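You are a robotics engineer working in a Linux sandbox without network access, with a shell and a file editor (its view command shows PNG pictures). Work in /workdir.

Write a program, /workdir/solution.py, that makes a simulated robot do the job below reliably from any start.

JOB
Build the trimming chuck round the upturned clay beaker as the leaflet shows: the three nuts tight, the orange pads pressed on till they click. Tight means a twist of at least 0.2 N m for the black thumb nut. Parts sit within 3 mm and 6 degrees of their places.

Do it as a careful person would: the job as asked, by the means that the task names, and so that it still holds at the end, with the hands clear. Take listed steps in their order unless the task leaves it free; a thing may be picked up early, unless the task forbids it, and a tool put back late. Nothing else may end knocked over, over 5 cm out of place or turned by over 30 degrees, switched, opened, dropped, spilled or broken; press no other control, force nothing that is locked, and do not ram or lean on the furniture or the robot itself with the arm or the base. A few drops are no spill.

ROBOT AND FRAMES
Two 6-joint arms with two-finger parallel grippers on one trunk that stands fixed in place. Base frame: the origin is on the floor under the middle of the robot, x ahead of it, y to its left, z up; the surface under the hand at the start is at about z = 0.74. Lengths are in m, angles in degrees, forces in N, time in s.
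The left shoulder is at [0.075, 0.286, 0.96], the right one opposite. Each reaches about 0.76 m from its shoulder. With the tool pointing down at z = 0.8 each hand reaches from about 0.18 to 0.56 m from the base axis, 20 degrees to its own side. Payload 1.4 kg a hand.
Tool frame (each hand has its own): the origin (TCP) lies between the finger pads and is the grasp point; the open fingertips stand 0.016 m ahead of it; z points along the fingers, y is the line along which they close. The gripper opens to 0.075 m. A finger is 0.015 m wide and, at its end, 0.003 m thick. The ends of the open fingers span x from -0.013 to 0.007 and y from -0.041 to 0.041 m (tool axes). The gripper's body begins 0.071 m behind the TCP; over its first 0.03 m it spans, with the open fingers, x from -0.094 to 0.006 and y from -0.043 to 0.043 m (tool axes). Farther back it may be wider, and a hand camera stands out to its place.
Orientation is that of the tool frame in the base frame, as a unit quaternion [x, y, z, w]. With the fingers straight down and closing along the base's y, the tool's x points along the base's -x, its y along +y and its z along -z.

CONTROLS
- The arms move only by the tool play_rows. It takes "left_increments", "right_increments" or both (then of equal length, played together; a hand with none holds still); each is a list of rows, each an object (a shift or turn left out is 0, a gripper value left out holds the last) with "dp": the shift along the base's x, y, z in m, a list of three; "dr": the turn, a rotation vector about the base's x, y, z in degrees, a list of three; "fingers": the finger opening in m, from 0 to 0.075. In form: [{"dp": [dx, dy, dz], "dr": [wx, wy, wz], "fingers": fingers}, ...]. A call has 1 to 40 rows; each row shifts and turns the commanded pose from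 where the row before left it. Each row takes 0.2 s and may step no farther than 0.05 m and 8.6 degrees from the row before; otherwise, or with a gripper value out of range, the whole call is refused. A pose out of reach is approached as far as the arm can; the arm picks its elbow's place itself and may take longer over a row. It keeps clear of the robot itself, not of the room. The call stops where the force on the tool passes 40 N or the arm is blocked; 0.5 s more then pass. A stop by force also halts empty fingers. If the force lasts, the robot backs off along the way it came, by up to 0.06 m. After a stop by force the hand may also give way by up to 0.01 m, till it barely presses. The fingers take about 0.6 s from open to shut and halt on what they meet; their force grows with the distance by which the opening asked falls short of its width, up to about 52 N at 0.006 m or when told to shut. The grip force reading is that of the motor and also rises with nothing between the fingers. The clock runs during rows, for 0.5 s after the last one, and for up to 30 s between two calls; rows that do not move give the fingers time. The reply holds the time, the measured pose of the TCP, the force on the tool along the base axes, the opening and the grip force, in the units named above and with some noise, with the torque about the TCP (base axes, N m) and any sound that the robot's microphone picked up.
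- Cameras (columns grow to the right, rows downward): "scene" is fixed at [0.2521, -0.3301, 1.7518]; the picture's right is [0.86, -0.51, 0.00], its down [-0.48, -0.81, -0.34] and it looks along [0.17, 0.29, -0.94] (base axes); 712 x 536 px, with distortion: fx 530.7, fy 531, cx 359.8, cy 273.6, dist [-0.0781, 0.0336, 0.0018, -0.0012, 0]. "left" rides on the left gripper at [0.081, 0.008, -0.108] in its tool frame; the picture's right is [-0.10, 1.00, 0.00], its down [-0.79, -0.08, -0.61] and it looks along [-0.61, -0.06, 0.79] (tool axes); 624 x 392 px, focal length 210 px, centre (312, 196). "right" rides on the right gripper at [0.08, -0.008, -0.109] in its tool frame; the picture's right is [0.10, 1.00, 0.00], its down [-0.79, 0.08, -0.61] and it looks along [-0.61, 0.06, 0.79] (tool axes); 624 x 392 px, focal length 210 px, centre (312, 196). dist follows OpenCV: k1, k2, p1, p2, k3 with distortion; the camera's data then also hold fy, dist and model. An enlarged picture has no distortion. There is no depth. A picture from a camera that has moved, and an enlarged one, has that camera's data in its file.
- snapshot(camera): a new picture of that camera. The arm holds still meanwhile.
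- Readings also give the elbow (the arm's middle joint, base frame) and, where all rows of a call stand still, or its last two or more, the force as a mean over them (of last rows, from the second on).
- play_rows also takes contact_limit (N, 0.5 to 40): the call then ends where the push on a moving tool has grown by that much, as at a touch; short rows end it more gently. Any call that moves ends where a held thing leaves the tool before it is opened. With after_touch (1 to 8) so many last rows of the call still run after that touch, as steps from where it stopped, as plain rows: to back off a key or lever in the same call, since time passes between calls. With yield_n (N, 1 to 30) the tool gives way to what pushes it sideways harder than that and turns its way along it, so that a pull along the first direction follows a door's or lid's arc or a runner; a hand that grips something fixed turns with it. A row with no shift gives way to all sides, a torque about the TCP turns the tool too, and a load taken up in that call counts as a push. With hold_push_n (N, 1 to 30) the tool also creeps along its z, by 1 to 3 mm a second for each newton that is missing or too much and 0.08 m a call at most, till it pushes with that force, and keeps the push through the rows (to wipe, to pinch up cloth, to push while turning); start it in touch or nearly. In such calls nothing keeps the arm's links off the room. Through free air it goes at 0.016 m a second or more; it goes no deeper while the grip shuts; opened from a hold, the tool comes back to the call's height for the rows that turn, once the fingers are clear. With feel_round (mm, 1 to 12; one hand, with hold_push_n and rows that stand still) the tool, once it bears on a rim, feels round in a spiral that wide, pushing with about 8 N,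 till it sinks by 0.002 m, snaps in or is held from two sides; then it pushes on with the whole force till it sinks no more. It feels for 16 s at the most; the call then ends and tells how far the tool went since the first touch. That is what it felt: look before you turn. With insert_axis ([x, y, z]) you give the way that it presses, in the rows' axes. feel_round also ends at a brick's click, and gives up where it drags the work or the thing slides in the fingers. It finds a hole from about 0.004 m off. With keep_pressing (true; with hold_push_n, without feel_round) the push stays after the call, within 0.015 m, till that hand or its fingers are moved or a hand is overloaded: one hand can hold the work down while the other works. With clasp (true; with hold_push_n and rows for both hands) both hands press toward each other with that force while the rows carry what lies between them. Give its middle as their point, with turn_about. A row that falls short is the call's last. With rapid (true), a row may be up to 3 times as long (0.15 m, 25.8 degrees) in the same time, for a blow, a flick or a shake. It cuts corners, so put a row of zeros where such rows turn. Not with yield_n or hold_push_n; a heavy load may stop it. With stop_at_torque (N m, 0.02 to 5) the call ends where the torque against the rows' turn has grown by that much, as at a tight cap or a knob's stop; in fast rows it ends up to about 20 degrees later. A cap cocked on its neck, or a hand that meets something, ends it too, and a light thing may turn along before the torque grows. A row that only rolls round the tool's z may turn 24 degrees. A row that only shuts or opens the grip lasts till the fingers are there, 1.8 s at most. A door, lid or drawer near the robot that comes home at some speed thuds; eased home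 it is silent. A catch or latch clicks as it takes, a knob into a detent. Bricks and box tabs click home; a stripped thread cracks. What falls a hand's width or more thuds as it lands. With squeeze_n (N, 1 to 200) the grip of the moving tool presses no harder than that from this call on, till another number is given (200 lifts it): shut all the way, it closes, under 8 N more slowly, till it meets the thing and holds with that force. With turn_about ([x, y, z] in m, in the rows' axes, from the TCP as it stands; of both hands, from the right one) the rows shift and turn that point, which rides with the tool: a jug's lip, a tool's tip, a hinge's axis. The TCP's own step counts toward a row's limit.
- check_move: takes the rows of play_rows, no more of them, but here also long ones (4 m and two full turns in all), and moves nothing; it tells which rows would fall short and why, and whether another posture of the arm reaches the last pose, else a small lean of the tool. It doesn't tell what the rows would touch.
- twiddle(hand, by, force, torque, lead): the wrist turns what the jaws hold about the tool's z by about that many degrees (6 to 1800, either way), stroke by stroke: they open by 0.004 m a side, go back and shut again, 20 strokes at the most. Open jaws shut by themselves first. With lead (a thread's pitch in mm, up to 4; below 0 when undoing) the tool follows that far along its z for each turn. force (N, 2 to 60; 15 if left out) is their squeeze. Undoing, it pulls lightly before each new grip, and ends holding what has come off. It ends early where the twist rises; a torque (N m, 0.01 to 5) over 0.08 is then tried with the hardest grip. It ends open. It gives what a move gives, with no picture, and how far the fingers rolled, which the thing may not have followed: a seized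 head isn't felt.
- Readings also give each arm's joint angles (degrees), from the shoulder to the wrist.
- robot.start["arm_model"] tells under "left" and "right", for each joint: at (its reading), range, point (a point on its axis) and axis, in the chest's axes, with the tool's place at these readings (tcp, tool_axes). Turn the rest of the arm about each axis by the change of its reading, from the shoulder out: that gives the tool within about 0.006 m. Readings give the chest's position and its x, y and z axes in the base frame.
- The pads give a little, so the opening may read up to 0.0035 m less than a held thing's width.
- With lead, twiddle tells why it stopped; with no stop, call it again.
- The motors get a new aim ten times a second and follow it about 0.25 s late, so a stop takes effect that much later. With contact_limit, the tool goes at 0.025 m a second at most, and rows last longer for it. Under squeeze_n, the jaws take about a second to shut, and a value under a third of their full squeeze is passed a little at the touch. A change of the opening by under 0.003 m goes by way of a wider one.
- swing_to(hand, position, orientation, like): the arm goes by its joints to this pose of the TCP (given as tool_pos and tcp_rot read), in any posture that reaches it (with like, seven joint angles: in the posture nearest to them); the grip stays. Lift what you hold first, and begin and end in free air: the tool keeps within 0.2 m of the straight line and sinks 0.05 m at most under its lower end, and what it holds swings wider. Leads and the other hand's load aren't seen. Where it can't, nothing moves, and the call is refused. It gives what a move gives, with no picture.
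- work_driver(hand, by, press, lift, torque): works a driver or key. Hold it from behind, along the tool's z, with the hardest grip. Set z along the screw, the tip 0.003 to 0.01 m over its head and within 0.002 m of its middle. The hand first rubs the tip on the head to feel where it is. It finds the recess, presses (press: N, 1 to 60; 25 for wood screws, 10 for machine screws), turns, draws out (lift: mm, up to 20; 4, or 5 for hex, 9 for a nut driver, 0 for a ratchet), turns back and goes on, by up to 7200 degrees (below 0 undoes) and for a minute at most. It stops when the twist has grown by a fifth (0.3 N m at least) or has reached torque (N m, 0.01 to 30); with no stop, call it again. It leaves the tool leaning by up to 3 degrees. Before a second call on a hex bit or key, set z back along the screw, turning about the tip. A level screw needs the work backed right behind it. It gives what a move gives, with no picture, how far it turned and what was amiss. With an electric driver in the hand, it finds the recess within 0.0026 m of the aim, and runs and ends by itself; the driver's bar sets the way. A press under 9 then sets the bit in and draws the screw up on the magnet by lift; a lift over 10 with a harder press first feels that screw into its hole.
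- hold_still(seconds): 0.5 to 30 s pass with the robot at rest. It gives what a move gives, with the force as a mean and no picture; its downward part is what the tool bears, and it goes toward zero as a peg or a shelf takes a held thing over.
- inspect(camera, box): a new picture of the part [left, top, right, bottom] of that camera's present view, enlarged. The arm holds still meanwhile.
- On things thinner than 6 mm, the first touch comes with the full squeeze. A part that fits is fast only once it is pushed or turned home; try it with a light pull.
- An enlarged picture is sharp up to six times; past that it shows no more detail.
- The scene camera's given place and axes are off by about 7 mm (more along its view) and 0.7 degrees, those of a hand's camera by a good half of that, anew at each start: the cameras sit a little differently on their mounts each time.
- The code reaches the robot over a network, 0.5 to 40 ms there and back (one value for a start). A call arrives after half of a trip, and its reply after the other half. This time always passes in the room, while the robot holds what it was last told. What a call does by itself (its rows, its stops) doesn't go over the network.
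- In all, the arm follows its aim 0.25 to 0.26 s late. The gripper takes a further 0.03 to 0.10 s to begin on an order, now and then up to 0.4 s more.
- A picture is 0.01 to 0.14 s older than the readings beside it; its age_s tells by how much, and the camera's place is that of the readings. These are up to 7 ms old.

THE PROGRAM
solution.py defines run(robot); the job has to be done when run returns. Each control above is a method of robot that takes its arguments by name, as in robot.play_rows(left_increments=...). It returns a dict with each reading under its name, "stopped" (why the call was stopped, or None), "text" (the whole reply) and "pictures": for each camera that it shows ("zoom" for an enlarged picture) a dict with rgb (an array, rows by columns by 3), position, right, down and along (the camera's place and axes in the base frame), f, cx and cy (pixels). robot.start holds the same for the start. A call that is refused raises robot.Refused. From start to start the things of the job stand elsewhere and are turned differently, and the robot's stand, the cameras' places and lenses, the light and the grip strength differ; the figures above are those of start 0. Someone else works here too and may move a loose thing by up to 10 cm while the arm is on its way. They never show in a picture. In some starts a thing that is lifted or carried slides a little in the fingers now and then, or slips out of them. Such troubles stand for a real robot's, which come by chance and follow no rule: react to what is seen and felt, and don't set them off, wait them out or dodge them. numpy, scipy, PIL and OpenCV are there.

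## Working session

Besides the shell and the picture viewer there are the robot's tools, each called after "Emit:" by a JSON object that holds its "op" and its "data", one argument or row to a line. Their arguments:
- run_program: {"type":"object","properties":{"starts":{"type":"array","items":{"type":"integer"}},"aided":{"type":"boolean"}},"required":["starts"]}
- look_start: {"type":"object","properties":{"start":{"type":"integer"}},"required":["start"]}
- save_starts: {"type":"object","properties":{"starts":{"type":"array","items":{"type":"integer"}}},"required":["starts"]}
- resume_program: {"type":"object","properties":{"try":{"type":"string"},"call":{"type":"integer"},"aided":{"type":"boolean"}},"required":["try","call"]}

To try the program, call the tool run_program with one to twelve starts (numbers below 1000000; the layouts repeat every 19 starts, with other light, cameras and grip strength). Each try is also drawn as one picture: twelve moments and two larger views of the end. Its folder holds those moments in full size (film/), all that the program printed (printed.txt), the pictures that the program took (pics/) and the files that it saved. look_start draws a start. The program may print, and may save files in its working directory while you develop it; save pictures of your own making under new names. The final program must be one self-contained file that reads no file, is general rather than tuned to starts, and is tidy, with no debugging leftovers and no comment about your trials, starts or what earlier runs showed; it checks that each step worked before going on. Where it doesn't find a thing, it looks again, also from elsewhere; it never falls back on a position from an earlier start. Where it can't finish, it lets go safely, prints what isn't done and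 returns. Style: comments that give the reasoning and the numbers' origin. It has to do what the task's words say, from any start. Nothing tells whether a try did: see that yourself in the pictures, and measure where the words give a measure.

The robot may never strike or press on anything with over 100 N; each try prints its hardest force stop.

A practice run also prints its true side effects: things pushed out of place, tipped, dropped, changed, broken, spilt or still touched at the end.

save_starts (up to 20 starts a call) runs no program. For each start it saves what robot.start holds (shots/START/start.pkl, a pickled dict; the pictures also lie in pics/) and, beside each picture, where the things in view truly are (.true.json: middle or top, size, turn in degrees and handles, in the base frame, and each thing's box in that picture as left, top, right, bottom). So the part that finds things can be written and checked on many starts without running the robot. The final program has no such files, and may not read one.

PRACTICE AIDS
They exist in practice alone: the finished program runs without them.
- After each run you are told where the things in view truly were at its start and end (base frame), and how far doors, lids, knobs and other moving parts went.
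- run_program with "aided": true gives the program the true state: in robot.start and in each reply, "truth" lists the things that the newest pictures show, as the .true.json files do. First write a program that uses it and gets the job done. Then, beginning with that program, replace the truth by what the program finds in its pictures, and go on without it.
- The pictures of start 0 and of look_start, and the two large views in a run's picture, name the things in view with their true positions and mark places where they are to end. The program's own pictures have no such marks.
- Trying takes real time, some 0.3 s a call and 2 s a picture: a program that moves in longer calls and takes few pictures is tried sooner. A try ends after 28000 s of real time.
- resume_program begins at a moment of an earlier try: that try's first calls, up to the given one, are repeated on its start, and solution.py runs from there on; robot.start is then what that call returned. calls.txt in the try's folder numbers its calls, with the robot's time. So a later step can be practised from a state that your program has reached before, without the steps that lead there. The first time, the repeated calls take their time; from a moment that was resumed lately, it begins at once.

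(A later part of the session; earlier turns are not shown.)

```bash
cd /workdir; cat src/70_moves.py
```

```text
# ---------------------------------------------------------------- handling

REGRIP = 1.5    # what setting a part down on the way counts as, against awkwardness
SHALLOW = 0.15  # and what each millimetre of a shallower grip does

RAKE_GAP = 6 * MM   # room between a rake and the part as it comes down

# One carry: the azimuths at which the part is taken and placed, and the pose it goes to.
Move = collections.namedtuple("Move", "cost thing arm pitch taken placed depth goal")


def slipped(grip):
    """How a held part may sit once it has swung between the pads, spun about its axis or slid along it."""
    for size in (-2, -1, 1, 2):
        yield frame(PAD_MIDDLE, rot([0, 12 * size * DEG, 0])) @ frame(-PAD_MIDDLE) @ grip
        yield grip @ upright(0, 0, 0, 12 * size * DEG)
        yield grip @ upright(0, 0, 6 * size * MM, 0)


class Hands:
    """Both arms and the cameras at work on the things of one table."""

    def __init__(self, robot):
        self.robot = robot
        self.arms = [Arm(robot, "left"), Arm(robot, "right")]
        self.things = []
        self.eyes = Eyes(robot, self.arms, self.things)
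        self.ground = np.full(Relief.CELLS, TABLE + TALLEST, np.float32)
        self.plate = self.bench = None
        self.ghosts = []    # parts as they will stand in the finished chuck
        self.dropped = []   # parts as they were when they slipped out
        self.last_move = None
        self.failed = []    # the moves that went wrong in the present step

    def other(self, arm):
        return self.arms[1 - self.arms.index(arm)]

    def loose(self, kind):
        return [thing for thing in self.things if thing.kind == kind and not thing.fitted]

    def relief(self, *without, extra=()):
        absent = [*without, *(arm.held for arm in self.arms)]
        return Relief(self.ground, [*extra, *(thing for thing in self.things if thing not in absent)])

    def look(self, wanted, centre, radius, *arms, thorough=False):
        """Fit things to close-ups by these arms' cameras (None: the scene's).

        Tells whether the first thing was found and none of the others is plainly missing.
        """
        pictures = [self.eyes.shoot(arm, centre, radius) for arm in arms]
        shares = self.eyes.study(pictures, wanted, thorough=thorough)
        return shares[wanted[0]] is not None and all(s is None or s >= FOUND for s in shares.values())

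    def find_again(self, thing, margin, *arms):
        """Look at a part where it is believed to be; failing that, once more with every camera."""
        if not any(self.look([thing], thing.middle, thing.shape.reach + margin, *cameras)
                   for cameras in (arms, (*self.arms, None))):
            raise self.astray(thing, "is not where it should be")

    def astray(self, thing, how):
        """The trouble of a part that is not to be had; what looked like it is trusted less from now on."""
        self.eyes.mirages.append(Thing(thing.kind, thing.pose))
        return Trouble(f"the {thing.kind} {how}")

    # ------------------------------------------------------------ getting about

    def aloft(self, arm, bearing, pitch=10 * DEG):
        """A pose high and near the arm's base."""
        place = arm.linkage.base + [0.26 * np.cos(bearing), 0.26 * np.sin(bearing), 1.0]
        return frame(place, tool_axes(bearing, pitch))

    def out_of_view(self, arm):
        """A pose aloft well to the arm's own side, unless that is where the scene camera is."""
        places = np.insert(Relief.places()[Relief.before_robot()][::97], 2, TABLE, 1)
        poses = [self.aloft(arm, arm.outward * bearing * DEG) for bearing in (85, 45, 0)]
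        return min(poses, key=lambda pose: round(5 * np.mean(self.eyes.view_past(arm, pose, places) < 0)))

    def make_room(self, arm, way):
        """Send the other arm aside if it stands in this one's way."""
        other = self.other(arm)
        if berth(arm, way, other).min() < min(0.035, berth(arm, [arm.pose], other)[0] - MM):
            self.travel(other, self.aloft(other, other.outward * 40 * DEG))

    def travel(self, arm, goal, opening=None):
        """Go to a pose by a clear way."""
        relief = self.relief()
        width = arm.opening if opening is None else max(opening, arm.opening)
        way = route(arm, arm.pose, goal, relief, width)
        if way is None:
            middle = self.aloft(arm, arm.bearing(arm.pose[:3, 3])[0])
            legs = [route(arm, *ends, relief, width) for ends in ((arm.pose, middle), (middle, goal))]
            if None in legs:
                raise Trouble(f"the {arm.side} arm finds no clear way")
            way = legs[0] + legs[1]
        self.make_room(arm, way)
        arm.follow(way, opening)

    def take_post(self, worker, centre, lowest, under=0.02):
        """Bring the idle hand's camera to where it sees the work across the worker's own view.

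        Returns the idle arm, or None (the scene camera) if it has no place with that much room under it.
        """
        arm = self.other(worker)
        own_view = unit((centre - self.eyes.camera(worker)[:3, 3]) * [1, 1, 0])
        poses = [arm.pose]
        for way, rise, distance, aside in itertools.product(
                np.arange(0, 360, 12) * DEG, np.array([22, 35, 50]) * DEG, (0.23, 0.3, 0.4, 0.5),
                np.array([-30, 0, 30]) * DEG):
            eye = centre + distance * rot(UP * way) @ [-np.cos(rise), 0, np.sin(rise)]
            # 22 degrees off the tool's axis the view passes well beyond the fingertips.
            axes = tool_axes(way + aside, 68 * DEG - rise)
            poses.append(frame(eye - axes @ arm.mount[:3, 3], axes))
        relief, poses = self.relief(), np.array(poses)
        for allowed in (lambda: arm.linkage.room(poses) > 25 * MM,
                        lambda: berth(arm, poses, worker, [lowest]) > 0.05,
                        lambda: relief.clearance(outline(arm, poses, WIDE_OPEN) - under * UP) > 0.02):
            poses = poses[allowed()]
            if not len(poses):
                return None
        cameras = poses @ arm.mount
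        sight = centre - cameras[:, :3, 3]
        moves = norm(poses[:, :3, 3] - arm.pose[:3, 3])
        costs = (1.5 * (unit(sight * [1, 1, 0]) @ own_view) ** 2 + norm(sight) / 0.3
                 + 0.4 * (moves > MM) + 0.3 * moves + 6 * (1 - (unit(sight) * cameras[:, :3, 2]).sum(1)))
        blockers = [(worker.solids(), worker.pose, 3 * MM)]
        blockers += [(t.shape.solids, t.pose, -0.3 * MM) for t in self.things
                     if t is not worker.held and norm(t.place - centre) < 0.25]
        points = centre + corners((-0.012, 0, 0.012), (-0.012, 0, 0.012), (0, 0.006))

        def cost_with_view(i):
            own = [(arm.solids(WIDE_OPEN)[:9], poses[i], 3 * MM)]
            return costs[i] + 4 * hidden(points, cameras[i, :3, 3], blockers + own).mean()

        for i in sorted(np.argsort(costs)[:60], key=cost_with_view)[:6]:
            if moves[i] < MM:
                return arm
            way = route(arm, arm.pose, poses[i], relief, WIDE_OPEN)
            if way and berth(arm, way, worker).min() > min(0.02, berth(arm, [arm.pose], worker)[0] - MM):
                arm.follow(way, WIDE_OPEN)
                return arm
        return None

    # ------------------------------------------------------------ taking stock

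    def face(self, arm, aside):
        """Hold a hand aloft, looking that far to its own side of the plate (None: out of the way)."""
        if aside is None:
            return self.travel(arm, self.out_of_view(arm), WIDE_OPEN)
        ahead = np.clip(arm.bearing(self.plate.place)[0], -1, 1) if self.plate else 0.0
        self.travel(arm, self.aloft(arm, ahead + arm.outward * aside, 30 * DEG), WIDE_OPEN)

    def face_both(self, aside):
        for arm in self.arms:
            self.face(arm, aside)

    def anchor(self):
        """Find the plate; as first seen it fixes the frame that cameras and arms are fitted into."""
        for aside, least in ((None, 0.55), (0.0, 0.55), (40 * DEG, FOUND), (None, FOUND)):
            self.face_both(aside)
            Overview(self.eyes).find("plate", least, [])
            if self.things:
                # Where it seems too high or askew, that is the camera's error.
                plate = self.plate = self.things[0]
                level = upright(*plate.place[:2], PLATE_FACE, heading(plate.pose))
                self.eyes.scene = level @ inverse(plate.pose) @ self.eyes.scene
                plate.pose, plate.fitted = level, True
                for spread in (STANDING, None):
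                    plate.spread = spread
                    self.look([plate], plate.place, 0.13, None)
                return
        raise Trouble("the plate is nowhere to be seen")

    def missing(self):
        """The kinds of which not all are accounted for."""
        return [kind for kind in KIT if sum(thing.kind == kind for thing in self.things) < KIT[kind]]

    def survey(self):
        """Find every loose part afresh, and how high other things may stand.

        The scene camera looks with the arms aside and with them ahead, as each hides some of
        the table. The hands' cameras add views from the side. Doubtful fits are taken last.
        """
        def overview(arm=None):
            view = Overview(self.eyes, arm)
            if disturbed:   # what has been moved, or has rolled, is still near the rest
                view.reachable &= self.on_table(view.places, 0.2)
            elif arm is None:
                self.eyes.laid_out.append(view.picture.tone)
            return view

        def map_clutter(view):
            hulls.append(view.clutter())
            self.ground = np.maximum(np.min(hulls, 0), Relief.bare(self.arms))

        def take_in(arm, least):
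            view = overview(arm)
            for kind in self.missing():
                view.find(kind, least, hints[kind])
            map_clutter(view)

        self.face_both(None)
        hulls, disturbed = [], self.bench is not None
        hints = {kind: [thing.pose for thing in self.loose(kind) if not thing.fallen] for kind in KIT}
        for thing, ghost in itertools.product(self.dropped, self.ghosts):
            if ghost.kind == thing.kind and apart(ghost.pose, thing.pose) < 0.03:
                hints[thing.kind].append(ghost.pose)    # it may have dropped into its seat
        self.things[:] = [thing for thing in self.things if thing.fitted]
        take_in(None, SURE)
        self.face_both(0.0)
        take_in(None, SURE)
        registered = [arm for arm in self.arms if self.register(arm)]
        for arm in registered:
            take_in(arm, SURE)
            self.face(arm, 40 * DEG)
            take_in(arm, SURE)
            for bearing in (75 * DEG, 10 * DEG):    # the table close round a shoulder lies below those views
                if self.missing() or any(arm.bearing(thing.place)[1] < 0.25 for thing in self.things):
                    self.travel(arm, self.aloft(arm, arm.outward * bearing, pitch=0.0))
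                    take_in(arm, SURE)
        for least in (0.55, FOUND):
            for aside in (None, 0.0):
                if disturbed and self.missing():
                    self.face_both(aside)
                    view = overview()
                    self.hunt(view, least + 0.1)
                    map_clutter(view)
            for aside, arm in itertools.product((20 * DEG, -20 * DEG, None), self.arms):
                if self.missing():
                    self.face(arm, aside)
                    take_in(arm if arm in registered and aside else None, least)
        if not disturbed:   # between the parts as they were laid out there is surely table
            self.bench = ConvexHull([thing.place[:2] for thing in self.things], qhull_options="QJ")

    def plausible(self, thing):
        """Whether a part can be where it seems to be: not deep under the plate, nor inside a thing."""
        def depth(a, b):
            points = carry(inverse(b.pose) @ a.pose, part_skin(a.kind, 3 * MM))
            return -min(solid.distance(points).min() for solid in b.shape.solids)

        # The solids lack their holes, so pins and rods may seem to pierce other parts.
        slender = "pin", "rod"
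        depths = [depth(thing, other) for other in self.things if other.kind not in slender]
        depths += [depth(other, thing) for other in self.things if thing.kind in slender]
        way = thing.middle - self.plate.place
        return max(depths) < 3.5 * MM and (way[2] > 0 or norm(way[:2]) > PLATE_RADIUS - 20 * MM)

    def hunt(self, view, least):
        """Seek what is missing, however it may lie, wherever the scene camera shows something new.

        From above alone, lying and leaning look much alike, so a hand's camera has the last word.
        """
        def promise(lead):
            kind, share, _, poses = lead
            thing = Thing(kind, poses[0])
            near = any(old.kind == kind and apart(old.pose, thing.pose) < 0.12 for old in self.dropped)
            return share * self.eyes.trust(thing) + 0.2 * near + 0.2 * self.plausible(thing)

        def quality(thing, learn=False):
            weight = self.eyes.trust(thing) * (1 if thing.spread is STANDING else 0.88)
            self.things.append(thing)
            share = self.eyes.study(pictures, [thing], learn)[thing] or 0
            self.things.pop()
            return share * weight

        leads = [(kind, *lead) for kind in self.missing() if kind in GRIPS for lead in view.leads(kind)]
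        for kind, share, picture, poses in sorted(leads, key=promise, reverse=True)[:5]:
            centre = carry(poses[0], SHAPES[kind].middle)
            taken = any(norm(thing.middle - centre) < 12 * MM for thing in self.things)
            if share < GONE or taken or kind not in self.missing():
                continue
            # While parts are missing the map is incomplete, so the hand stays well above the table.
            near, far = sorted(self.arms, key=lambda arm: arm.bearing(centre)[1])
            arm = (self.take_post(far, centre, far.pose, under=0.06)
                   or self.take_post(near, centre, near.pose, under=0.06))
            pictures = [picture, self.eyes.shoot(arm, centre, SHAPES[kind].reach + 25 * MM)]
            thing = max((Thing(kind, pose, spread) for pose in poses for spread in (STANDING, TUMBLED)),
                        key=quality)
            loose = thing.spread is TUMBLED  # DEV
            if quality(thing, learn=True) > least and self.plausible(thing):
                self.things.append(thing)
                view.strike(thing)
            print("  hunted", kind, thing in self.things, "loose" * loose, np.round(thing.middle, 3), round(tilt(thing.pose) / DEG), round(np.arctan2(thing.pose[1, 2], thing.pose[0, 2]) / DEG), round(self.eyes.last[1][thing] or 0, 2))  # DEV

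    def check_table(self):
        """Notice if a loose part has been moved, before an arm can run into it."""
        for thing in self.things:
< truncated lines 289-403 >
...s = zip(*grips)
        over = max(thing.overlap(pose @ held[0]) + 6 * MM, 25 * MM)
        here = self.tool_costs(kind, pose @ held, relief, 6 * MM, rise=over)
        here += self.dislike(np.array(pitches), np.array(azimuths))
        spins = np.array([upright(0, 0, 0, azimuth) for azimuth in AZIMUTHS[::2]])
        targets = [] if kind in SLANTS else [(goal, 0)]
        targets += [(frame(place), SLANTS.get(kind, 0)) for place in self.stands(thing, relief)[:4]]
        targets += [(frame(place), lying) for place in self.spare_spots(thing, relief, 4)]
        moves, onward = [Move(np.inf, thing, *[None] * 6)], np.full_like(here, np.inf)
        for target, slant in targets:
            poses = target @ spins @ resting(kind, rot(hinge * (slant * DEG - tilt(pose))) @ pose[:3, :3])
            tools = poses @ held[:, None]
            if target is goal:
                there = self.tool_costs(kind, tools, relief, RELEASE, rise=rise)
                there[:, [depth != PLAIN for depth in depths]] = np.inf
            else:
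                there = self.tool_costs(kind, tools, relief, rise=35 * MM, slack=2 * MM) + REGRIP
            if slant == lying:
                there += (there + onward[..., None]).min((0, 1))
            else:
                onward = np.minimum(onward, there.min(2))
            total = here[..., None] + there
            arm, grip, spin = np.unravel_index(total.argmin(), total.shape)
            moves.append(Move(total.min(), thing, self.arms[arm], pitches[grip], azimuths[grip],
                              None if slant else azimuth_of(tools[grip, spin]), depths[grip],
                              goal if target is goal else poses[spin]))
        return min(moves, key=by_score)

    def straddle(self, arm, thing, azimuth, pitch, depth=PLAIN, spare=7 * MM):
        """Bring the open fingers down on both sides of a part, looking at each stage."""
        def grip(height=0.0):
            return raised(hold(thing.kind, thing.pose, azimuth, pitch, depth), height)

        hold = fallen_grip if thing.fallen else grip_pose
        clear = thing.overlap(grip())
        self.travel(arm, pulled_in(arm, [grip(clear + 25 * MM)])[0], open_for(thing.kind, spare))
        self.make_room(arm, [grip()])
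        self.find_again(thing, 25 * MM, arm)
        arm.glide(grip(clear + 4 * MM))
        self.find_again(thing, 5 * MM, arm)
        arm.glide(grip())
        self.find_again(thing, 5 * MM, arm)
        if norm(gap(grip(), arm.pose)[:3]) > 1.2 * MM:
            arm.glide(grip())

    def grasp(self, move):
        arm, thing = move.arm, move.thing
        print("plan", thing.kind, round(move.cost, 2), arm.side, round(move.pitch / DEG), round(wrap(move.taken) / DEG), move.placed and round(wrap(move.placed) / DEG), "lying" * int(thing.fallen), move.depth, thing.place, move.goal[:3, 3])  # DEV
        width, tips, squeeze = GRIPS[thing.kind]
        self.last_move = move
        self.straddle(arm, thing, move.taken, move.pitch, move.depth)
        arm.set_fingers(0.0, squeeze_n=squeeze)
        if abs(arm.opening - width * MM) > 4.5 * MM:
            raise self.astray(thing, "was not between the fingers")
        arm.heard_click = thing.watched = False
        arm.held, arm.grip, arm.grip_spread = thing, inverse(arm.pose) @ thing.pose, FRESH_GRIP
        arm.grip[1, 3] -= carry(arm.grip, UP * (tips + move.depth[0] + 4) * MM)[1]     # the jaws centre it

    def pick(self, move):
        arm, thing = move.arm, move.thing
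        self.grasp(move)
        # What has rolled under the rim of the plate has to be drawn out before it is lifted.
        points = carry(thing.pose, thing.shape.points) - self.plate.place
        inmost = points[norm(points[:, :2]).argmin()]
        under = PLATE_RADIUS + 3 * MM - norm(inmost[:2])
        if thing.fallen and under > 0 and inmost[2] < -15 * MM:
            arm.glide(shifted(arm.pose, unit(inmost * [1, 1, 0]) * under + 2 * MM * UP))
        arm.glide(pulled_in(arm, [raised(arm.pose, 25 * MM)], 4 * MM)[0])
        self.check_hold(arm)

    def check_hold(self, arm, *watchers):
        """See how the part sits in the fingers now, as it may have slid or swung."""
        def share(grip, learn=False):
            arm.grip, arm.grip_spread = grip, FRESH_GRIP
            return self.eyes.study(pictures, [thing], learn)[thing]

        thing, grip = arm.held, arm.grip
        if arm.opening < (GRIPS[thing.kind][0] - 5) * MM:
            raise Trouble(f"the {thing.kind} has slipped out")
        middle = carry(arm.pose @ grip, thing.shape.middle)
        pictures = [self.eyes.shoot(camera, middle, thing.shape.reach + 12 * MM)
                    for camera in (arm, *watchers)]
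        seen = share(grip, learn=True)
        if seen is None:    # it is hidden from the cameras, so the fingers' word has to do
            thing.pose = arm.pose @ grip
        elif seen < SURE:
            slip = max(slipped(grip), key=lambda slip: share(slip) or 0)
            print("!! slip", thing.kind, round(seen, 2), share(slip))  # DEV
            if (share(slip) or 0) > max(SURE, seen + 0.15):
                share(slip, learn=True)     # the plan no longer fits, but it can now be put down well
                raise Trouble(f"the {thing.kind} has shifted in the fingers")
            if share(grip, learn=True) < FOUND:
                raise self.astray(thing, "is not to be seen in the fingers")

    def holding(self, arm, pose, azimuth, height=0.0):
        """The tool pose that puts the held part over pose; a round one may face any way."""
        if arm.held.kind != "slider" and azimuth is not None:
            pose = pose @ upright(0, 0, 0, azimuth - azimuth_of(pose @ inverse(arm.grip)))
        return raised(pose @ inverse(arm.grip), height)

    def lower(self, arm, pose, azimuth, end, leg=6 * MM, give=3 * MM):
        """Bring the held part down to a height over pose, or until it bears.

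        The arm is a spring of some 2 N/mm, so how far it stays behind its command tells the
        push better than the force reading does. The joints' friction alone can hold it back by
        3 mm, but then it keeps moving. Returns the height that the part got to.
        """
        def reached():
            return (arm.pose @ arm.grip)[2, 3] - pose[2, 3]

        height = reached() - max(arm.lag[2], 0)
        while height > end + 1e-6:
            heights, before = np.linspace(height, max(height - leg, end), 4)[1:], reached()
            height = heights[-1]
            if not arm.reach_for([self.holding(arm, pose, azimuth, h) for h in heights]):
                raise Trouble(f"the {arm.side} arm was stopped with the {arm.held.kind}")
            if arm.lag[2] > give + 3 * MM * (before - reached() > 0.4 * leg):
                break
        return reached()

    def let_go(self, arm):
        """Take the push off, open the fingers a little and draw them up clear of the part."""
        thing = arm.held
        arm.play([nudged(arm.reading, np.r_[0, 0, -MM, 0, 0, 0])] * 2)
        thing.pose, thing.spread = arm.pose @ arm.grip, doubt(2, 2)
        arm.held = None
        under_collar = thing.kind == "rod" and carry(inverse(arm.grip), PAD_MIDDLE)[2] < ROD_COLLAR
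        arm.set_fingers(open_for(thing.kind, RELEASE + 3.5 * MM * under_collar), squeeze_n=200)
        self.rise_from(arm, thing)

    def rise_from(self, arm, thing):
        arm.glide(pulled_in(arm, [raised(arm.pose, thing.overlap(arm.pose) + 12 * MM)], 3 * MM)[0])

    def set_down(self, arm, pose, azimuth):
        """Put the held part on the table."""
        thing = arm.held
        self.travel(arm, self.holding(arm, pose, azimuth, 30 * MM))
        self.check_hold(arm)
        arm.glide(self.holding(arm, pose, azimuth, 6 * MM))
        self.lower(arm, pose, azimuth, -12 * MM, leg=3 * MM, give=2.5 * MM)
        self.let_go(arm)
        pose = nudged(pose, gap(thing.pose, pose) * [1, 1, 0, 0, 0, 1])
        if tilt(pose) < 45 * DEG:   # from a slant it has dropped onto its foot
            pose = upright(*pose[:2, 3], TABLE, heading(pose))
        thing.pose, thing.spread = pose, STANDING
        self.find_again(thing, 10 * MM, arm)

    def fetch(self, things, goal, rise, onward=()):
        """Get one of the parts in hand, held so that it can go to the goal; the last move."""
        for _ in range(5):
            move = min((self.plan(thing, goal, rise, onward) for thing in things), key=by_score)
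            things = [move.thing]
            if np.isfinite(move.cost):
                self.pick(move)
                if move.goal is goal:
                    return move
                self.set_down(move.arm, move.goal, move.placed)
            elif self.takeable(move.thing):
                break
            else:
                self.free_up(move.thing)
        raise self.astray(things[0], "cannot be brought to its place")

    def put_aside(self, arm):
        """Stand the held part wherever that is easiest."""
        thing, relief = arm.held, self.relief()
        options = [upright(*place, azimuth) for place in self.stands(thing, relief) for azimuth in AZIMUTHS]
        tools = np.array(options).reshape(-1, 4, 4) @ inverse(arm.grip)
        costs = awkwardness(arm, tools, relief, [open_for(thing.kind)], slack=3 * MM)
        if not np.isfinite(costs).any():
            raise Trouble(f"there is no place to put the {thing.kind}")
        self.set_down(arm, options[costs.argmin()], azimuth_of(tools[costs.argmin()]))

    # ------------------------------------------------------------ parts that no hand can take

    def takeable(self, thing, *without, extra=()):
        relief = self.relief(thing, *without, extra=extra)
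        if thing.fallen:
            tools = thing.pose @ fallen_grips(thing.kind, thing.pose)[1]
            return np.isfinite(self.tool_costs(thing.kind, tools, relief, 6 * MM)).any()
        return np.isfinite(self.costs(thing.kind, thing.place, relief, slack=MM)).any()

    def carry_off(self, thing):
        """Carry a part to a spare spot that the finished chuck leaves open; whether that can be done."""
        here = self.costs(thing.kind, thing.place, self.relief(thing))
        later, moves = self.relief(thing, extra=self.ghosts), []
        for place in self.spare_spots(thing, later) if np.isfinite(here.min()) else ():
            way = Carry(thing.kind, here, self.costs(thing.kind, place, later, slack=3 * MM))
            turn = way.costs.argmin()
            pose = upright(*place, heading(thing.pose) + AZIMUTHS[turn])
            moves.append(Move(way.costs[turn], thing, *way.choice(turn, self.arms), PLAIN, pose))
        move = min(moves, key=by_score, default=None)
        if move is None or not np.isfinite(move.cost):
            return False
        self.pick(move)
        self.set_down(move.arm, move.goal, move.placed)
        return True

    def free_up(self, thing, later=()):
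        """See to it that a part can be taken, even once the later things stand in the chuck."""
        for _ in range(4):
            if self.takeable(thing, extra=later):
                return
            if not thing.fallen and (self.carry_off(thing) or self.rake(thing, later)):
                continue
            near = [other for other in self.things if 0 < apart(other.pose, thing.pose) < 0.2
                    and not (other.fitted or other.fallen or other.kind in ("rack", "rod"))]
            if not any(self.takeable(thing, other) and self.carry_off(other) for other in near):
                break
        raise self.astray(thing, "is where no hand can take it")

    def rake_ways(self, thing, later):
        """Clear ways to push a part, as (awkwardness of taking it afterwards, angle, shifts)."""
        relief, ahead = self.relief(thing), self.relief(thing, extra=later)
        body = carry(thing.pose, part_skin(thing.kind, 5 * MM)) + MM * UP
        for angle, length in itertools.product(AZIMUTHS[::2], (0.03, 0.055, 0.08)):
            shifts = np.outer(np.linspace(-RAKE_GAP, length, 8), rot(UP * angle)[:, 0])
            end = thing.place + shifts[-1]
            if self.on_table(end) and relief.clearance(body + shifts[1:, None]).min() > 7 * MM:
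                # Where one push is not enough, it should at least bring the part nearer.
                then = min(self.costs(thing.kind, end, ahead, slack=4 * MM).min(),
                           100 * min(arm.bearing(end)[1] for arm in self.arms))
                yield then + 40 * length, angle, shifts

    def rake(self, thing, later):
        """Draw a part toward where it can be taken; whether there is a way to.

        A slider held on its side is a hook that reaches 5 cm beyond the fingers, and the hand
        is then rolled so that its camera no longer keeps it from leaning.
        """
        rakes = [other for other in self.loose("slider") if other is not thing and self.takeable(other)]
        relief, body, best = self.relief(thing), part_skin("slider", 5 * MM), (np.inf,)
        for then, angle, shifts in sorted(self.rake_ways(thing, later), key=by_score) if rakes else ():
            for slope in np.arange(15, 166, 15) * DEG if then + 6 < best[0] else ():
                pose = rake_pose(thing, angle, slope)
                if relief.clearance(carry(pose, body) + shifts[:, None]).min() > 5 * MM:
                    hold = self.costs_at("slider", shifted(pose, shifts[0]), relief, [shifts[-1] - shifts[0]],
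                                         rise=40 * MM, slack=4 * MM)
                    cost = then + hold[:, PITCHES < 46 * DEG].min()     # as it can be taken off the table
                    if cost < best[0]:
                        best = cost, angle, slope, shifts
        if best[0] == np.inf:
            return False
        cost, angle, slope, shifts = best
        print("push", thing.kind, thing.place, round(cost, 1), round(angle / DEG), round(slope / DEG), shifts[-1] / MM)  # DEV
        start = shifted(rake_pose(thing, angle, slope), shifts[0])
        arm = self.fetch(rakes, start, 40 * MM, [shifts[-1] - shifts[0]]).arm

        def beside(shift, height=0.0):
            pose = self.holding(arm, shifted(rake_pose(thing, angle, slope), shift), None, height)
            return pulled_in(arm, [pose], 2 * MM)[0]

        self.travel(arm, beside(shifts[0], 40 * MM))
        self.check_hold(arm)
        for height in (15 * MM, 0.0):
            self.find_again(thing, 40 * MM, arm)
            arm.glide(beside(shifts[0], height))
        self.find_again(thing, 40 * MM, arm)
        arm.glide(beside(shifts[-1]), 4 * MM)
        print("   pushed", np.round(arm.lag[:3] / MM, 1), arm.force)  # DEV
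        for height in (0.0, 40 * MM):
            arm.glide(beside(shifts[-1] + shifts[0], height))
        thing.pose, thing.spread = shifted(thing.pose, shifts[-1]), doubt((8, 8, 0.2), (0.1, 0.1, 15))
        thing.watched = False
        self.find_again(thing, 35 * MM, arm)
        self.put_aside(arm)
        return True
```

```bash
cd /workdir; cat src/60_eyes.py src/40_arm.py
```

```text
# ---------------------------------------------------------------- looking

STANDING = doubt((4, 4, 0.2), (0.1, 0.1, 4))        # a loose part as the scene camera places it
TUMBLED = doubt(4, 8)                               # one that rests askew on other things
AFLOAT = doubt((30, 30, 15), (0.7, 0.7, 4))         # the plate, before any camera is tied to it
FRESH_GRIP = doubt(2, 3)
FOUND = 0.4     # share of a part's visible edges that a picture must bear out
GONE = 0.25     # and the share that bare table or a shadow may feign
RESTLESS = doubt(0.2, 0.3)      # what a held part may do between two looks
LOST = Arm.UNKNOWN / 4          # what is in doubt again once a hand has turned up out of place
JOLTS = np.arange(-30, 31, 10) * MM     # a fit finds its own way over some 5 mm

Fit = collections.namedtuple("Fit", "share lost seen tools scene poses")


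class Eyes:
    """The three cameras, and joint fits of the hands and the parts to their pictures."""

    def __init__(self, robot, arms, things):
        self.robot, self.arms, self.things = robot, arms, things
        self.lenses = {name: robot.start["pictures"][name] for name in ("scene", "left", "right")}
        # The stated error of the scene camera, which is larger along its view.
        self.scene = Picture(self.lenses["scene"]).given
        self.scene_spread = doubt((8, 8, 14), 0.8)
        self.laid_out = []  # the scene camera's views of the table before anything was touched
        self.mirages = []   # parts that were not to be had where they had been seen

    def trust(self, thing):
        """How much a sighting counts, given how often one like it has come to nothing."""
        return 0.75 ** sum(other.kind == thing.kind and norm(other.middle - thing.middle) < 12 * MM
                           and other.pose[:3, 2] @ thing.pose[:3, 2] > 0.96 for other in self.mirages)

    def camera(self, arm):
        return self.scene if arm is None else arm.pose @ arm.mount

    def view_past(self, arm, pose, places):
        """How far (m) the scene camera's line of sight to each place passes by an arm at a pose."""
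        eye = self.scene[:3, 3]
        return norm(np.cross(beads(arm, [pose])[0] - eye, unit(places - eye)[..., None, :])).min(-1) - 0.055

    def in_view(self, places, margin):
        """Whether no arm comes between the scene camera and each place, give or take a margin."""
        return np.min([self.view_past(arm, arm.pose, places) for arm in self.arms], 0) > margin

    def enlarge(self, name, box, scale=1):
        data = self.robot.inspect(camera=name, box=[int(round(v)) for v in box])["pictures"]["zoom"]
        rgb = cv2.resize(data["rgb"], None, fx=scale, fy=scale)
        return Picture({**data, "rgb": rgb, **{key: data[key] * scale for key in ("f", "cx", "cy")}})

    def shoot(self, arm, centre, radius):
        """A picture, by a hand's camera or else the scene's, of a ball that big round centre."""
        name = arm.side if arm else "scene"
        lens = self.lenses[name]
        size = np.array(lens["rgb"].shape[1::-1])
        local = carry(inverse(self.camera(arm)), centre)
        local[2] = max(local[2], 0.02)
        flat = local[:2] / local[2]
        k1, k2 = lens.get("dist", (0, 0))[:2]
        middle = flat * (1 + k1 * (flat @ flat) + k2 * (flat @ flat) ** 2) * lens["f"]
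        # Enlarging past six times shows no more.
        half = size / 2 * np.clip(2 * radius / local[2] * lens["f"] / size[1], 1 / 6, 1)
        middle = np.clip(middle + [lens["cx"], lens["cy"]], half, size - half)
        picture = self.enlarge(name, [*(middle - half), *(middle + half)])
        picture.arm = arm
        if arm:
            arm.note(picture.given @ inverse(arm.given_mount))
        return picture

    def calibrate(self, arm):
        """Find where the camera truly sits on its hand, from the outline of the open fingers."""
        arm.set_fingers(WIDE_OPEN)
        picture = self.enlarge(arm.side, [225, 140, 399, 250])
        arm.mount = arm.given_mount = inverse(arm.reading) @ picture.given
        fits = []
        # At a wrong scale only one finger matches, so distances up to five times the stated error are tried.
        for depth in np.arange(-24, 25, 4) * MM:
            camera = Unknown(arm.given_mount, doubt(4, 0.2))
            camera.local = shifted(camera.guess, camera.guess[:3, 2] * depth)
            fits.append(Sighting(picture, camera, finger_outline(), Unknown(np.eye(4))))
            align(fits[-1:])
            adjust(fits[-1:], (8, 5, 3, 1.5, 1))
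        best = max(fits, key=lambda fit: fit.share)
        arm.mount = best.camera.local
        return best.share > 0.8

    def blockers(self, picture, poses, tools):
        """What may hide things in a picture, each as (owner, solids, pose, margin)."""
        found = [(thing, thing.shape.solids, unknown, 0.3 * MM) for thing, unknown in poses.items()]
        for arm in self.arms:
            if arm is picture.arm:
                found.append((arm, arm.solids()[:9], tools[arm], 1 * MM))
            else:
                found.append((arm, arm.solids(), tools[arm], 2.5 * MM))
                joints = arm.linkage.limb(arm.pose)
                links = [Convex(np.concatenate([corners(*[(-0.045, 0.045)] * 3) + end for end in ends]))
                         for ends in zip(joints, joints[1:])]
                found.append((arm, links, Unknown(np.eye(4)), 0.0))
        return found

    def sightings(self, picture, camera, poses, tools, shown):
        """A sighting of each of the shown things that lies within the picture."""
        eye = camera.pose[:3, 3]

        def cone(solids, unknown):
            points = carry(unknown.pose, [solid.middle for solid in solids])
            middle = points.mean(0)
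            reach = (norm(points - middle) + [solid.reach for solid in solids]).max() + 0.02
            return unit(middle - eye), np.arcsin(min(reach / norm(middle - eye), 1))

        def overlap(a, b):
            return np.arccos(np.clip(a[0] @ b[0], -1, 1)) < a[1] + b[1]

        middle, corner = unit(picture.rays(camera.pose, [picture.size / 2, (0, 0)]))
        view = middle, 1.3 * np.arccos(middle @ corner)
        blockers = [(b, cone(b[1], b[2])) for b in self.blockers(picture, poses, tools)]
        found = {}
        for thing in shown:
            own = cone(thing.shape.solids, poses[thing])
            if overlap(own, view):
                near = [b for b, other in blockers
                        if b[0] is not thing and (b[0] in self.arms or overlap(own, other))]
                found[thing] = Sighting(picture, camera, thing.shape, poses[thing],
                                        lambda near=near: [(s, u.pose, g) for _, s, u, g in near])
        return found

    def fit(self, pictures, wanted, lost=None, jolt=0.0):
        """Fit the hands and the things to pictures; a lost hand sets out a jolt along its view."""
        tools = {arm: Unknown(arm.pose, arm.spread) for arm in self.arms}
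        if lost:
            effect = lost.effect(lost.reading)
            tools[lost] = Unknown(lost.pose, lost.spread + effect @ LOST @ effect.T)
            tools[lost].local = shifted(lost.pose, self.camera(lost)[:3, 2] * jolt)
        scene = Unknown(self.scene, self.scene_spread)
        poses = {thing: Unknown(thing.pose, thing.spread) for thing in self.things}
        for arm in self.arms:
            if arm.held:
                poses[arm.held] = Unknown(arm.grip, arm.grip_spread + RESTLESS, tools[arm])
        shown = [*wanted, *(t for t in self.things if t not in wanted and t.fitted)]
        cameras = {arm: Unknown(arm.mount, None, tools[arm]) for arm in self.arms} | {None: scene}
        seen = [self.sightings(p, cameras[p.arm], poses, tools, shown) for p in pictures]
        every = [sighting for group in seen for sighting in group.values()]
        if every:
            align([s for group in seen for thing, s in group.items() if thing in wanted] or every)
            adjust(every)
        share = sum(s.matched for s in every) / max(sum(s.count for s in every), 1)
        return Fit(share - 0.02 * bool(lost), lost, seen, tools, scene, {t: poses[t] for t in shown})

    def study(self, pictures, wanted, learn=True, thorough=False):
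        """Fit the hands and the things to pictures just taken.

        Returns the share of each wanted thing's visible edges that was found (None if too
        few are visible). Only what was found is learnt from. Seen from a wrong distance, half
        of the edges can still be made to fit, so a thorough study tries other distances, too.
        """
        fits = [self.fit(pictures, wanted)]
        fits += [self.fit(pictures, wanted, picture.arm, jolt) for picture in pictures
                 for jolt in JOLTS if thorough and picture.arm]
        _, lost, seen, tools, scene, poses = max(fits, key=by_score)
        if lost: print("!! lost", lost.side, round(fits[0].share, 3), round(max(f.share for f in fits) + 0.02, 3), np.round(gap(tools[lost].local, lost.pose)[:3] / MM, 1))  # DEV
        shares = {}
        for thing in poses:
            own = [group[thing] for group in seen if thing in group]
            count = sum(s.count for s in own)
            shares[thing] = sum(s.matched for s in own) / count if count >= 12 else None
        self.last = seen, shares  # DEV
        if not learn or any(shares[thing] is not None and shares[thing] < FOUND for thing in wanted):
            return {thing: shares[thing] for thing in wanted}
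        if lost:
            lost.covariance += LOST
        for arm in self.arms:
            if tools[arm].spread is not tools[arm].doubt:
                arm.learn(tools[arm])
        self.scene, self.scene_spread = scene.local, scene.spread + doubt(0.1, 0.01)
        for thing, unknown in poses.items():
            if unknown.doubt is not None and (shares[thing] or 0) >= FOUND:
                thing.pose = unknown.pose
                holder = next((arm for arm in self.arms if arm.held is thing), None)
                if holder:
                    holder.grip, holder.grip_spread = unknown.local, unknown.spread
                else:
                    # Half of the old doubt is kept, as one look shares its errors with the next.
                    thing.spread = (unknown.spread + thing.spread) / 2
        return {thing: shares[thing] for thing in wanted}


# ---------------------------------------------------------------- the arms

class Trouble(Exception):
    """A step did not work out; the text says how."""


class Linkage:
    """Closed-form kinematics of one arm, from the lengths in the robot's own arm model."""

    def __init__(self, model, chest):
        used = [0, 1, 3, 4, 5, 6]   # the model's third joint does not exist on this arm
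        points = np.array(model["point"])[used] + chest
        axes = unit(np.array(model["axis"])[used])
        self.limits = np.array(model["range"])[used] * DEG
        self.base = points[0] * [1, 1, 0]
        out = unit((points[3] - self.base) * [1, 1, 0])
        tool = frame(np.array(model["tcp"]) + chest, np.array(model["tool_axes"]).T)
        wrist = points[4] + axes[4] * ((points[5] - points[4]) @ axes[4])
        self.wrist = carry(inverse(tool), wrist)
        self.shoulder = np.array([(points[1] - self.base) @ out, points[1][2]])
        self.links = norm(np.diff([*points[1:4], wrist], axis=0))
        # The readings of the model's own pose fix the zero and the sense of every joint.
        across = np.cross(UP, out)
        self.sense = np.sign([axes[0] @ UP, *(axes[1:4] @ across), axes[4] @ out,
                              axes[5] @ tool[:3, 2]])
        self.zero = 0.0
        self.zero = np.array(model["at"])[used] * DEG - self.solve(tool)[0]

    def solve(self, poses):
        """Joint angles for tool poses, with the joints' points and axes and the spare reach."""
        z, y = poses[..., :3, 2], poses[..., :3, 1]
        wrist = poses[..., :3, :3] @ self.wrist + poses[..., :3, 3]
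        out = unit((wrist - self.base) * [1, 1, 0])
        across = np.cross(UP, out)

        def dot(a, b):
            return (a * b).sum(-1)

        def in_plane(angle):
            return np.sin(angle)[..., None] * out + np.cos(angle)[..., None] * UP

        last = unit(z - dot(z, across)[..., None] * across)
        shoulder = self.base + self.shoulder[0] * out + self.shoulder[1] * UP
        fourth = wrist - self.links[2] * last
        line = fourth - shoulder
        upper, fore, span = self.links[0], self.links[1], norm(line)
        bend = np.arccos(np.clip((span ** 2 - upper ** 2 - fore ** 2) / (2 * upper * fore), -1, 1))
        lift = (np.arctan2(dot(line, out), line[..., 2])
                - np.arctan2(fore * np.sin(bend), upper + fore * np.cos(bend)))
        dip = np.pi - np.arctan2(dot(last, out), -last[..., 2])
        swivel = np.cross(last, across)
        side = np.cross(swivel, z)
        angles = np.stack([np.arctan2(out[..., 1], out[..., 0]), lift, bend, dip - lift - bend,
                           np.arcsin(dot(z, across)),
                           np.arctan2(dot(np.cross(side, y), z), dot(side, y))], -1)
        points = [self.base + 0 * out, shoulder, shoulder + upper * in_plane(lift), fourth, wrist, wrist]
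        axes = [UP + 0 * out, across, across, across, swivel, z]
        return (angles * self.sense + self.zero, np.stack(points, -2), np.stack(axes, -2),
                upper + fore - span)

    def turned(self, pose, change):
        """Where the tool gets to from a pose when the joints turn by that much."""
        _, points, axes, _ = self.solve(pose)
        for point, turn in zip(points[::-1], (axes * (change * self.sense)[:, None])[::-1]):
            pose = frame(point, rot(turn)) @ frame(-point) @ pose
        return pose

    def limb(self, poses):
        """The arm's middle line, from the shoulder to the motor that stands out from the wrist."""
        _, points, axes, _ = self.solve(poses)
        return np.concatenate([points[..., 1:5, :], points[..., 4:5, :] + 0.075 * axes[..., 4:5, :]], -2)

    def room(self, poses):
        """How far inside the workspace poses lie (m); a degree of a joint counts as 2 mm."""
        angles, _, _, spare = self.solve(poses)
        inside = np.minimum(angles - self.limits[:, 0], self.limits[:, 1] - angles)
        inside[..., 2] = self.limits[2, 1] - angles[..., 2]    # a straight elbow is in spare
        return np.minimum(spare, inside.min(-1) / DEG * 2 * MM)


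class Arm:
    """One arm: its commands, and a Kalman filter on where its tool truly is.

    The tool's true pose differs from the reading by a shift and turn of the whole arm, an
    offset in each joint, sag in the three pitch joints, and a rest that changes with posture.
    """

    REST = doubt(1.2, 0.35)
    # Sized by the stated errors: a centimetre for the whole, degrees in the wrist.
    UNKNOWN = block_diag(doubt((12, 12, 4), (0.3, 0.3, 0.7)),
                         np.diag((np.array([0.7, 0.7, 1, 2, 2, 2, 1.5, 2, 6]) * DEG) ** 2), REST)

    def __init__(self, robot, side):
        self.robot, self.side, self.outward = robot, side, 1 if side == "left" else -1
        start = robot.start
        self.linkage = Linkage(start["arm_model"][side], np.array(start["chest position"]))
        self.error, self.covariance = np.zeros(21), self.UNKNOWN.copy()
        self.angles = None
        self.take(start)
        self.command = self.reading
        self.given_mount = inverse(self.reading) @ Picture(start["pictures"][side]).given
        self.mount = self.given_mount
        self.held = self.grip = self.grip_spread = None
        self.heard_click = self.calibrated = False

    def take(self, reply):
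        side = self.side
        self.opening = reply[side + "_gripper_width"]
        self.force = np.array(reply[side + "_ft_force"])  # DEV
        self.torque = np.array(reply[side + "_ft_torque"])
        self.note(frame(reply[side + "_tool_pos"],
                        Rotation.from_quat(reply[side + "_tcp_rot"]).as_matrix()))

    def note(self, reading):
        """Take in a new reading; the more the joints moved, the less the old rest says."""
        angles = self.linkage.solve(reading)[0]
        if self.angles is not None:
            kept = np.r_[np.ones(15), np.full(6, np.exp(-norm(angles - self.angles) / (25 * DEG)))]
            self.error *= kept
            self.covariance *= np.outer(kept, kept)
            self.covariance[15:, 15:] += self.REST * (1 - kept[-1] ** 2)
        self.reading, self.angles = reading, angles

    def effect(self, reading):
        """How each entry of the error nudges the tool at that reading (or those readings)."""
        angles, points, axes, _ = self.linkage.solve(reading)
        tip = reading[..., None, :3, 3]
        joints = np.concatenate([np.cross(axes, tip - points), axes], -1)
        whole = np.eye(6) + np.zeros_like(joints)
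        whole[..., 3:, :3] = np.cross(np.eye(3), tip - points[..., 1:2, :])
        weight = (points[..., 4:5, :] + tip) / 2
        levers = (np.cross(UP, weight - points[..., 1:4, :]) * axes[..., 1:2, :]).sum(-1)
        kept = np.exp(-norm(angles - self.angles) / (25 * DEG))[..., None, None]
        rows = [whole, joints, joints[..., 1:4, :] * levers[..., None], kept * np.eye(6)]
        return np.concatenate(rows, -2).swapaxes(-1, -2)

    @property
    def pose(self):
        return nudged(self.reading, self.effect(self.reading) @ self.error)

    @property
    def spread(self):
        effect = self.effect(self.reading)
        return effect @ self.covariance @ effect.T

    def learn(self, tool):
        """Fold a fit of the tool's pose, begun from pose and spread, into the filter."""
        gain = self.covariance @ self.effect(self.reading).T @ np.linalg.inv(tool.doubt)
        self.error += gain @ gap(tool.local, tool.guess)
        self.covariance -= gain @ (tool.doubt - tool.spread) @ gain.T
        self.covariance[15:, 15:] += doubt(0.1, 0.03)   # readings are steady to 0.1 mm

    def as_read(self, pose):
        """The reading at which the tool will truly be at that pose."""
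        reading = pose
        for _ in range(2):
            reading = nudged(pose, -self.effect(reading) @ self.error)
        return reading

    def roughly_as_read(self, poses):
        """The same for many poses at once, good enough to judge their reach."""
        poses = np.array(poses)
        step = self.effect(poses) @ self.error
        turn = Rotation.from_rotvec(-step[..., 3:].reshape(-1, 3)).as_matrix()
        poses[..., :3, 3] -= step[..., :3]
        poses[..., :3, :3] = turn.reshape(*poses.shape[:-2], 3, 3) @ poses[..., :3, :3]
        return poses

    def room(self, poses):
        return self.linkage.room(self.roughly_as_read(poses))

    def solids(self, opening=None):
        return hand_solids(round((self.opening if opening is None else opening) / MM), self.side)

    def skin(self, opening=None):
        opening = self.opening if opening is None else opening
        return hand_skin(2 * round(opening / MM / 2), self.side)

    def bearing(self, place):
        """Direction and distance of a place from the arm's base."""
        way = np.asarray(place)[..., :2] - self.linkage.base[:2]
        return np.arctan2(way[..., 1], way[..., 0]), norm(way)

    def steps(self, start, end):
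        """The way from one command to the next, halved until each step is fit for a row.

        The straighter the arm, the faster its elbow swings for a given gain in reach, and the hand
        can then take seconds to settle, unseen by the readings. So the last of the reach is used
        up gently: at 10 mm to spare the elbow opens by under a degree a row.
        """
        step = gap(end, start)
        before, after = 0.16 / np.maximum(self.linkage.solve(np.array([start, end]))[3], 5 * MM)
        if max(norm(step[:3]) / 0.049, norm(step[3:]) / (8.5 * DEG), after - before) <= 1:
            return [step]
        middle = nudged(start, step / 2)
        return self.steps(start, middle) + self.steps(middle, end)

    def play(self, commands, fingers=None, **options):
        """Send command poses (as read), one a row; whether the arm went through them all."""
        grip = {} if fingers is None else {"fingers": float(np.clip(fingers, 0, WIDE_OPEN))}
        rows = [{"dp": step[:3].tolist(), "dr": (step[3:] / DEG).tolist(), **grip}
                for ends in zip([self.command, *commands], commands) for step in self.steps(*ends)]
        for first in range(0, len(rows), 40):
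            reply = self.robot.play_rows(**{self.side + "_increments": rows[first:first + 40]},
                                         **options)
            self.take(reply)
            self.heard_click |= bool(re.search("heard.*(snap|click)", reply["text"]))
            for l in reply["text"].split("\n"):  # DEV
                if l and not l.startswith(("left_", "right_", "chest", "time_s", "truth")) and "joints allow" not in l and "snap" not in l and "torque" not in l and "stops so far" not in l: print("!! note", l[:200])  # DEV
            if reply["stopped"] or "out of reach" in reply["text"]:
                # The controller has dropped the rest and goes on from where the tool got to.
                self.command = self.reading
                return False
        self.command = commands[-1]
        return True

    def reach_for(self, poses, fingers=None, **options):
        """Go through true poses; a last row of rest lets the arm catch up."""
        commands = [self.as_read(pose) for pose in poses]
        return self.play(commands + commands[-1:], fingers, **options)

    def follow(self, poses, fingers=None):
        """The same through free air, where the reading also tells what is truly commanded.

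        Part of the lag is friction, which turns with the motion, so only a share is believed;
        least in height, where the lag has to tell a touch.
        """
        if not self.reach_for(poses, fingers):
            raise Trouble(f"the {self.side} arm was stopped on its way")
        self.command = nudged(self.command, self.lag * [0.4, 0.4, 0.15, 0.4, 0.4, 0.4])

    def glide(self, pose, step=6 * MM, fingers=None):
        """A short straight move."""
        self.follow(between(self.pose, pose, step), fingers)

    @property
    def lag(self):
        return gap(self.reading, self.command)

    def set_fingers(self, opening, **options):
        self.play([self.command] * 2, opening, **options)


def between(start, end, step, turn=6 * DEG):
    """Poses along the straight way, the end included."""
    way = gap(end, start)
    count = int(max(norm(way[:3]) / step, norm(way[3:]) / turn)) + 1
    return [nudged(start, way * (i + 1) / count) for i in range(count)]
```

```bash
cd /workdir; sed -n 286,405p src/70_moves.py; ls runs/056_start321 | head; grep -n '!!' runs/056_start321/log.txt
```

```text
    def check_table(self):
        """Notice if a loose part has been moved, before an arm can run into it."""
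        for thing in self.things:
            reach = thing.shape.reach
            if not thing.fitted and thing.kind != "rod" and self.eyes.in_view(thing.middle, reach + 15 * MM):
                picture = self.eyes.shoot(None, thing.middle, reach + 10 * MM)
                share = self.eyes.study([picture], [thing], learn=False)[thing]
                if share is not None and share < GONE and thing.watched:
                    raise Trouble(f"the {thing.kind} has been moved")
                thing.watched |= (share or 0) > SURE

    def register(self, arm):
        """Tie an arm to the plate; its camera is first tied to its fingers."""
        for rise in (0, 20 * MM, 40 * MM):
            if rise:
                arm.glide(raised(arm.pose, 20 * MM))
            arm.calibrated = arm.calibrated or self.eyes.calibrate(arm)
            if arm.calibrated and self.look([self.plate], self.plate.place, 0.14, arm, None, thorough=True):
                return True
        return False

    # ------------------------------------------------------------ picking up and setting down

    def dislike(self, pitch, azimuth):
        """By arm: the extra cost of grips like those that went wrong, so that the next try differs."""
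        extra = np.zeros((len(self.arms), *np.broadcast(pitch, azimuth).shape))
        for move in self.failed:
            for used in {move.taken, move.placed} - {None}:
                unlike = np.hypot((pitch - move.pitch) / (15 * DEG), wrap(azimuth - used) / (35 * DEG))
                extra[self.arms.index(move.arm)] += 0.5 * np.exp(-unlike ** 2)
        return extra

    def costs(self, kind, place, relief, **options):
        """The awkwardness of holding a part at a place, by arm, pitch and azimuth."""
        costs = [grip_costs(arm, kind, place, relief, **options) for arm in self.arms]
        return costs + self.dislike(PITCHES[:, None], AZIMUTHS)

    def tool_costs(self, kind, tools, relief, spare=7 * MM, **options):
        """The same by arm for any tool poses."""
        openings = open_for(kind, spare), open_for(kind, 0)
        return np.array([awkwardness(arm, tools, relief, openings, **options) for arm in self.arms])

    def costs_at(self, kind, goal, relief, onward=(), **options):
        """The same for letting go of it at a goal, and at that goal's shifts onward."""
        lean = goal[:3, :3] @ rot(-UP * heading(goal))
        return np.max([self.costs(kind, goal[:3, 3] + shift, relief, spare=RELEASE, lean=lean, **options)
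                       for shift in (0, *onward)], 0)

    def spare_spots(self, thing, relief, count=8):
        """Empty places on the table, the handiest for the two arms first."""
        height = relief.layers[0].reshape(relief.CELLS)
        room = ndimage.distance_transform_edt(height < TABLE + MM)[::5, ::5] * relief.CELL
        places = relief.places()[::5, ::5]
        radius = thing.shape.reach if thing.fallen else np.abs(np.array(thing.shape.bounds)[:, :2]).max()
        distances = np.array([arm.bearing(places)[1] for arm in self.arms])
        costs = (np.abs(distances - 0.38).max(0) + 0.3 * norm(places - self.plate.place[:2])
                 - np.minimum(room, radius + 0.05))
        costs[(room < radius + 0.022) | (distances.min(0) > 0.55) | ~self.on_table(places)] = np.inf
        spots = []
        while len(spots) < count and np.isfinite(costs.min()):
            spots.append(np.r_[places.reshape(-1, 2)[costs.argmin()], TABLE])
            costs[norm(places - spots[-1][:2]) < 0.05] = np.inf
        return spots

    def stands(self, thing, relief):
        """Where a part can be stood aside: a rod in an empty hole of the rack, others on the table."""
        if thing.kind != "rod":
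            return self.spare_spots(thing, relief)
        holes = [rack.pose @ hole for rack in self.loose("rack") for hole in RACK_HOLES]
        rods = [rod for rod in self.loose("rod") if rod is not thing]
        return [hole[:3, 3] for hole in holes if all(apart(hole, rod.pose) > 0.02 for rod in rods)]

    def on_table(self, places, margin=0.04):
        sides = self.bench.equations
        return (places[..., :2] @ sides[:, :2].T + sides[:, 2]).max(-1) < margin

    def plan(self, thing, goal, rise, onward=()):
        """The next move toward a goal that is entered from that far above.

        Where no one grip suits both ends, the part goes by way of a spare spot, where
        it can change hands and pitch and be turned.
        """
        kind, relief = thing.kind, self.relief(thing)
        if thing.fallen:
            ends = [thing.pose]
            if kind == "pin":   # it is the same either way up
                ends.append(thing.pose @ frame(UP * thing.shape.height, rot([np.pi, 0, 0])))
            plans = [(self.plan_fallen(thing, pose, goal, rise, relief), pose) for pose in ends]
            move, thing.pose = min(plans, key=lambda plan: plan[0].cost)
            return move
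        turn = round(wrap(heading(goal) - heading(thing.pose)) / TURN_STEP) % len(AZIMUTHS)
        moves = []
        for depth in [PLAIN, *SHALLOW_GRIPS.get(kind, ())]:
            here = self.costs(kind, thing.place, relief, depth=depth)
            there = self.costs_at(kind, goal, relief, onward, rise=rise, depth=depth) + SHALLOW * sum(depth)
            direct = Carry(kind, here, there)
            moves.append(Move(direct.costs[turn], thing, *direct.choice(turn, self.arms), depth, goal))
            regrip = REGRIP * (4 if kind == "rod" else 1)     # a rod has to be threaded into the rack
            if moves[-1].cost <= here.min() + there.min() + regrip:
                continue
            for place in self.stands(thing, relief):
                spot = self.costs(kind, place, relief, slack=3 * MM, depth=depth)
                first, rest = Carry(kind, here, spot), Carry(kind, spot, there).costs
                rest = np.minimum(rest, chained(Carry(kind, spot, spot).costs, rest)[0] + REGRIP)
                total, share = (table[turn] for table in chained(first.costs, rest))
                pose = upright(*place, heading(thing.pose) + AZIMUTHS[share])
                moves.append(Move(total + regrip, thing, *first.choice(share, self.arms), depth, pose))
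        return min(moves, key=by_score)

    def plan_fallen(self, thing, pose, goal, rise, relief):
        """The same for a part that lies at pose.

        Taken with the fingers leaning toward its foot, it can be tipped upright without the hand
        getting level. Where no such grip is to be had, it is first laid down anew in the open.
        """
        kind, hinge, lying = thing.kind, unit(np.cross(UP, pose[:3, 2])), TOPPLED[thing.kind][0]
        grips, held = fallen_grips(kind, pose)
        pitches, azimuths, depths = zip(*grips)
        over = max(thing.overlap(pose @ held[0]) + 6 * MM, 25 * MM)
        here = self.tool_costs(kind, pose @ held, relief, 6 * MM, rise=over)
L0005.jpg
L0006.jpg
L0076.jpg
L0080.jpg
L0092.jpg
L0093.jpg
L0094.jpg
L0095.jpg
L0096.jpg
L0097.jpg
36:!! lost left 0.681 0.804 [ 0.3 16.7  4.1]
145:!! note stopped in row 6 (right hand): the force on the tool passed its limit at 40 N (the readings are from after the stop); the commanded pose is now the measured one
146:!! nut 1: the right arm was stopped on its way
584:!! note stopped in row 32 (right hand): the force on the tool passed its limit at 40 N (the readings are from after the stop); the commanded pose is now the measured one
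585:!! pad 3: the right arm was stopped on its way
586:!! note stopped in row 7 (right hand): the force on the tool passed its limit at 40 N (the readings are from after the stop); the commanded pose is now the measured one
```

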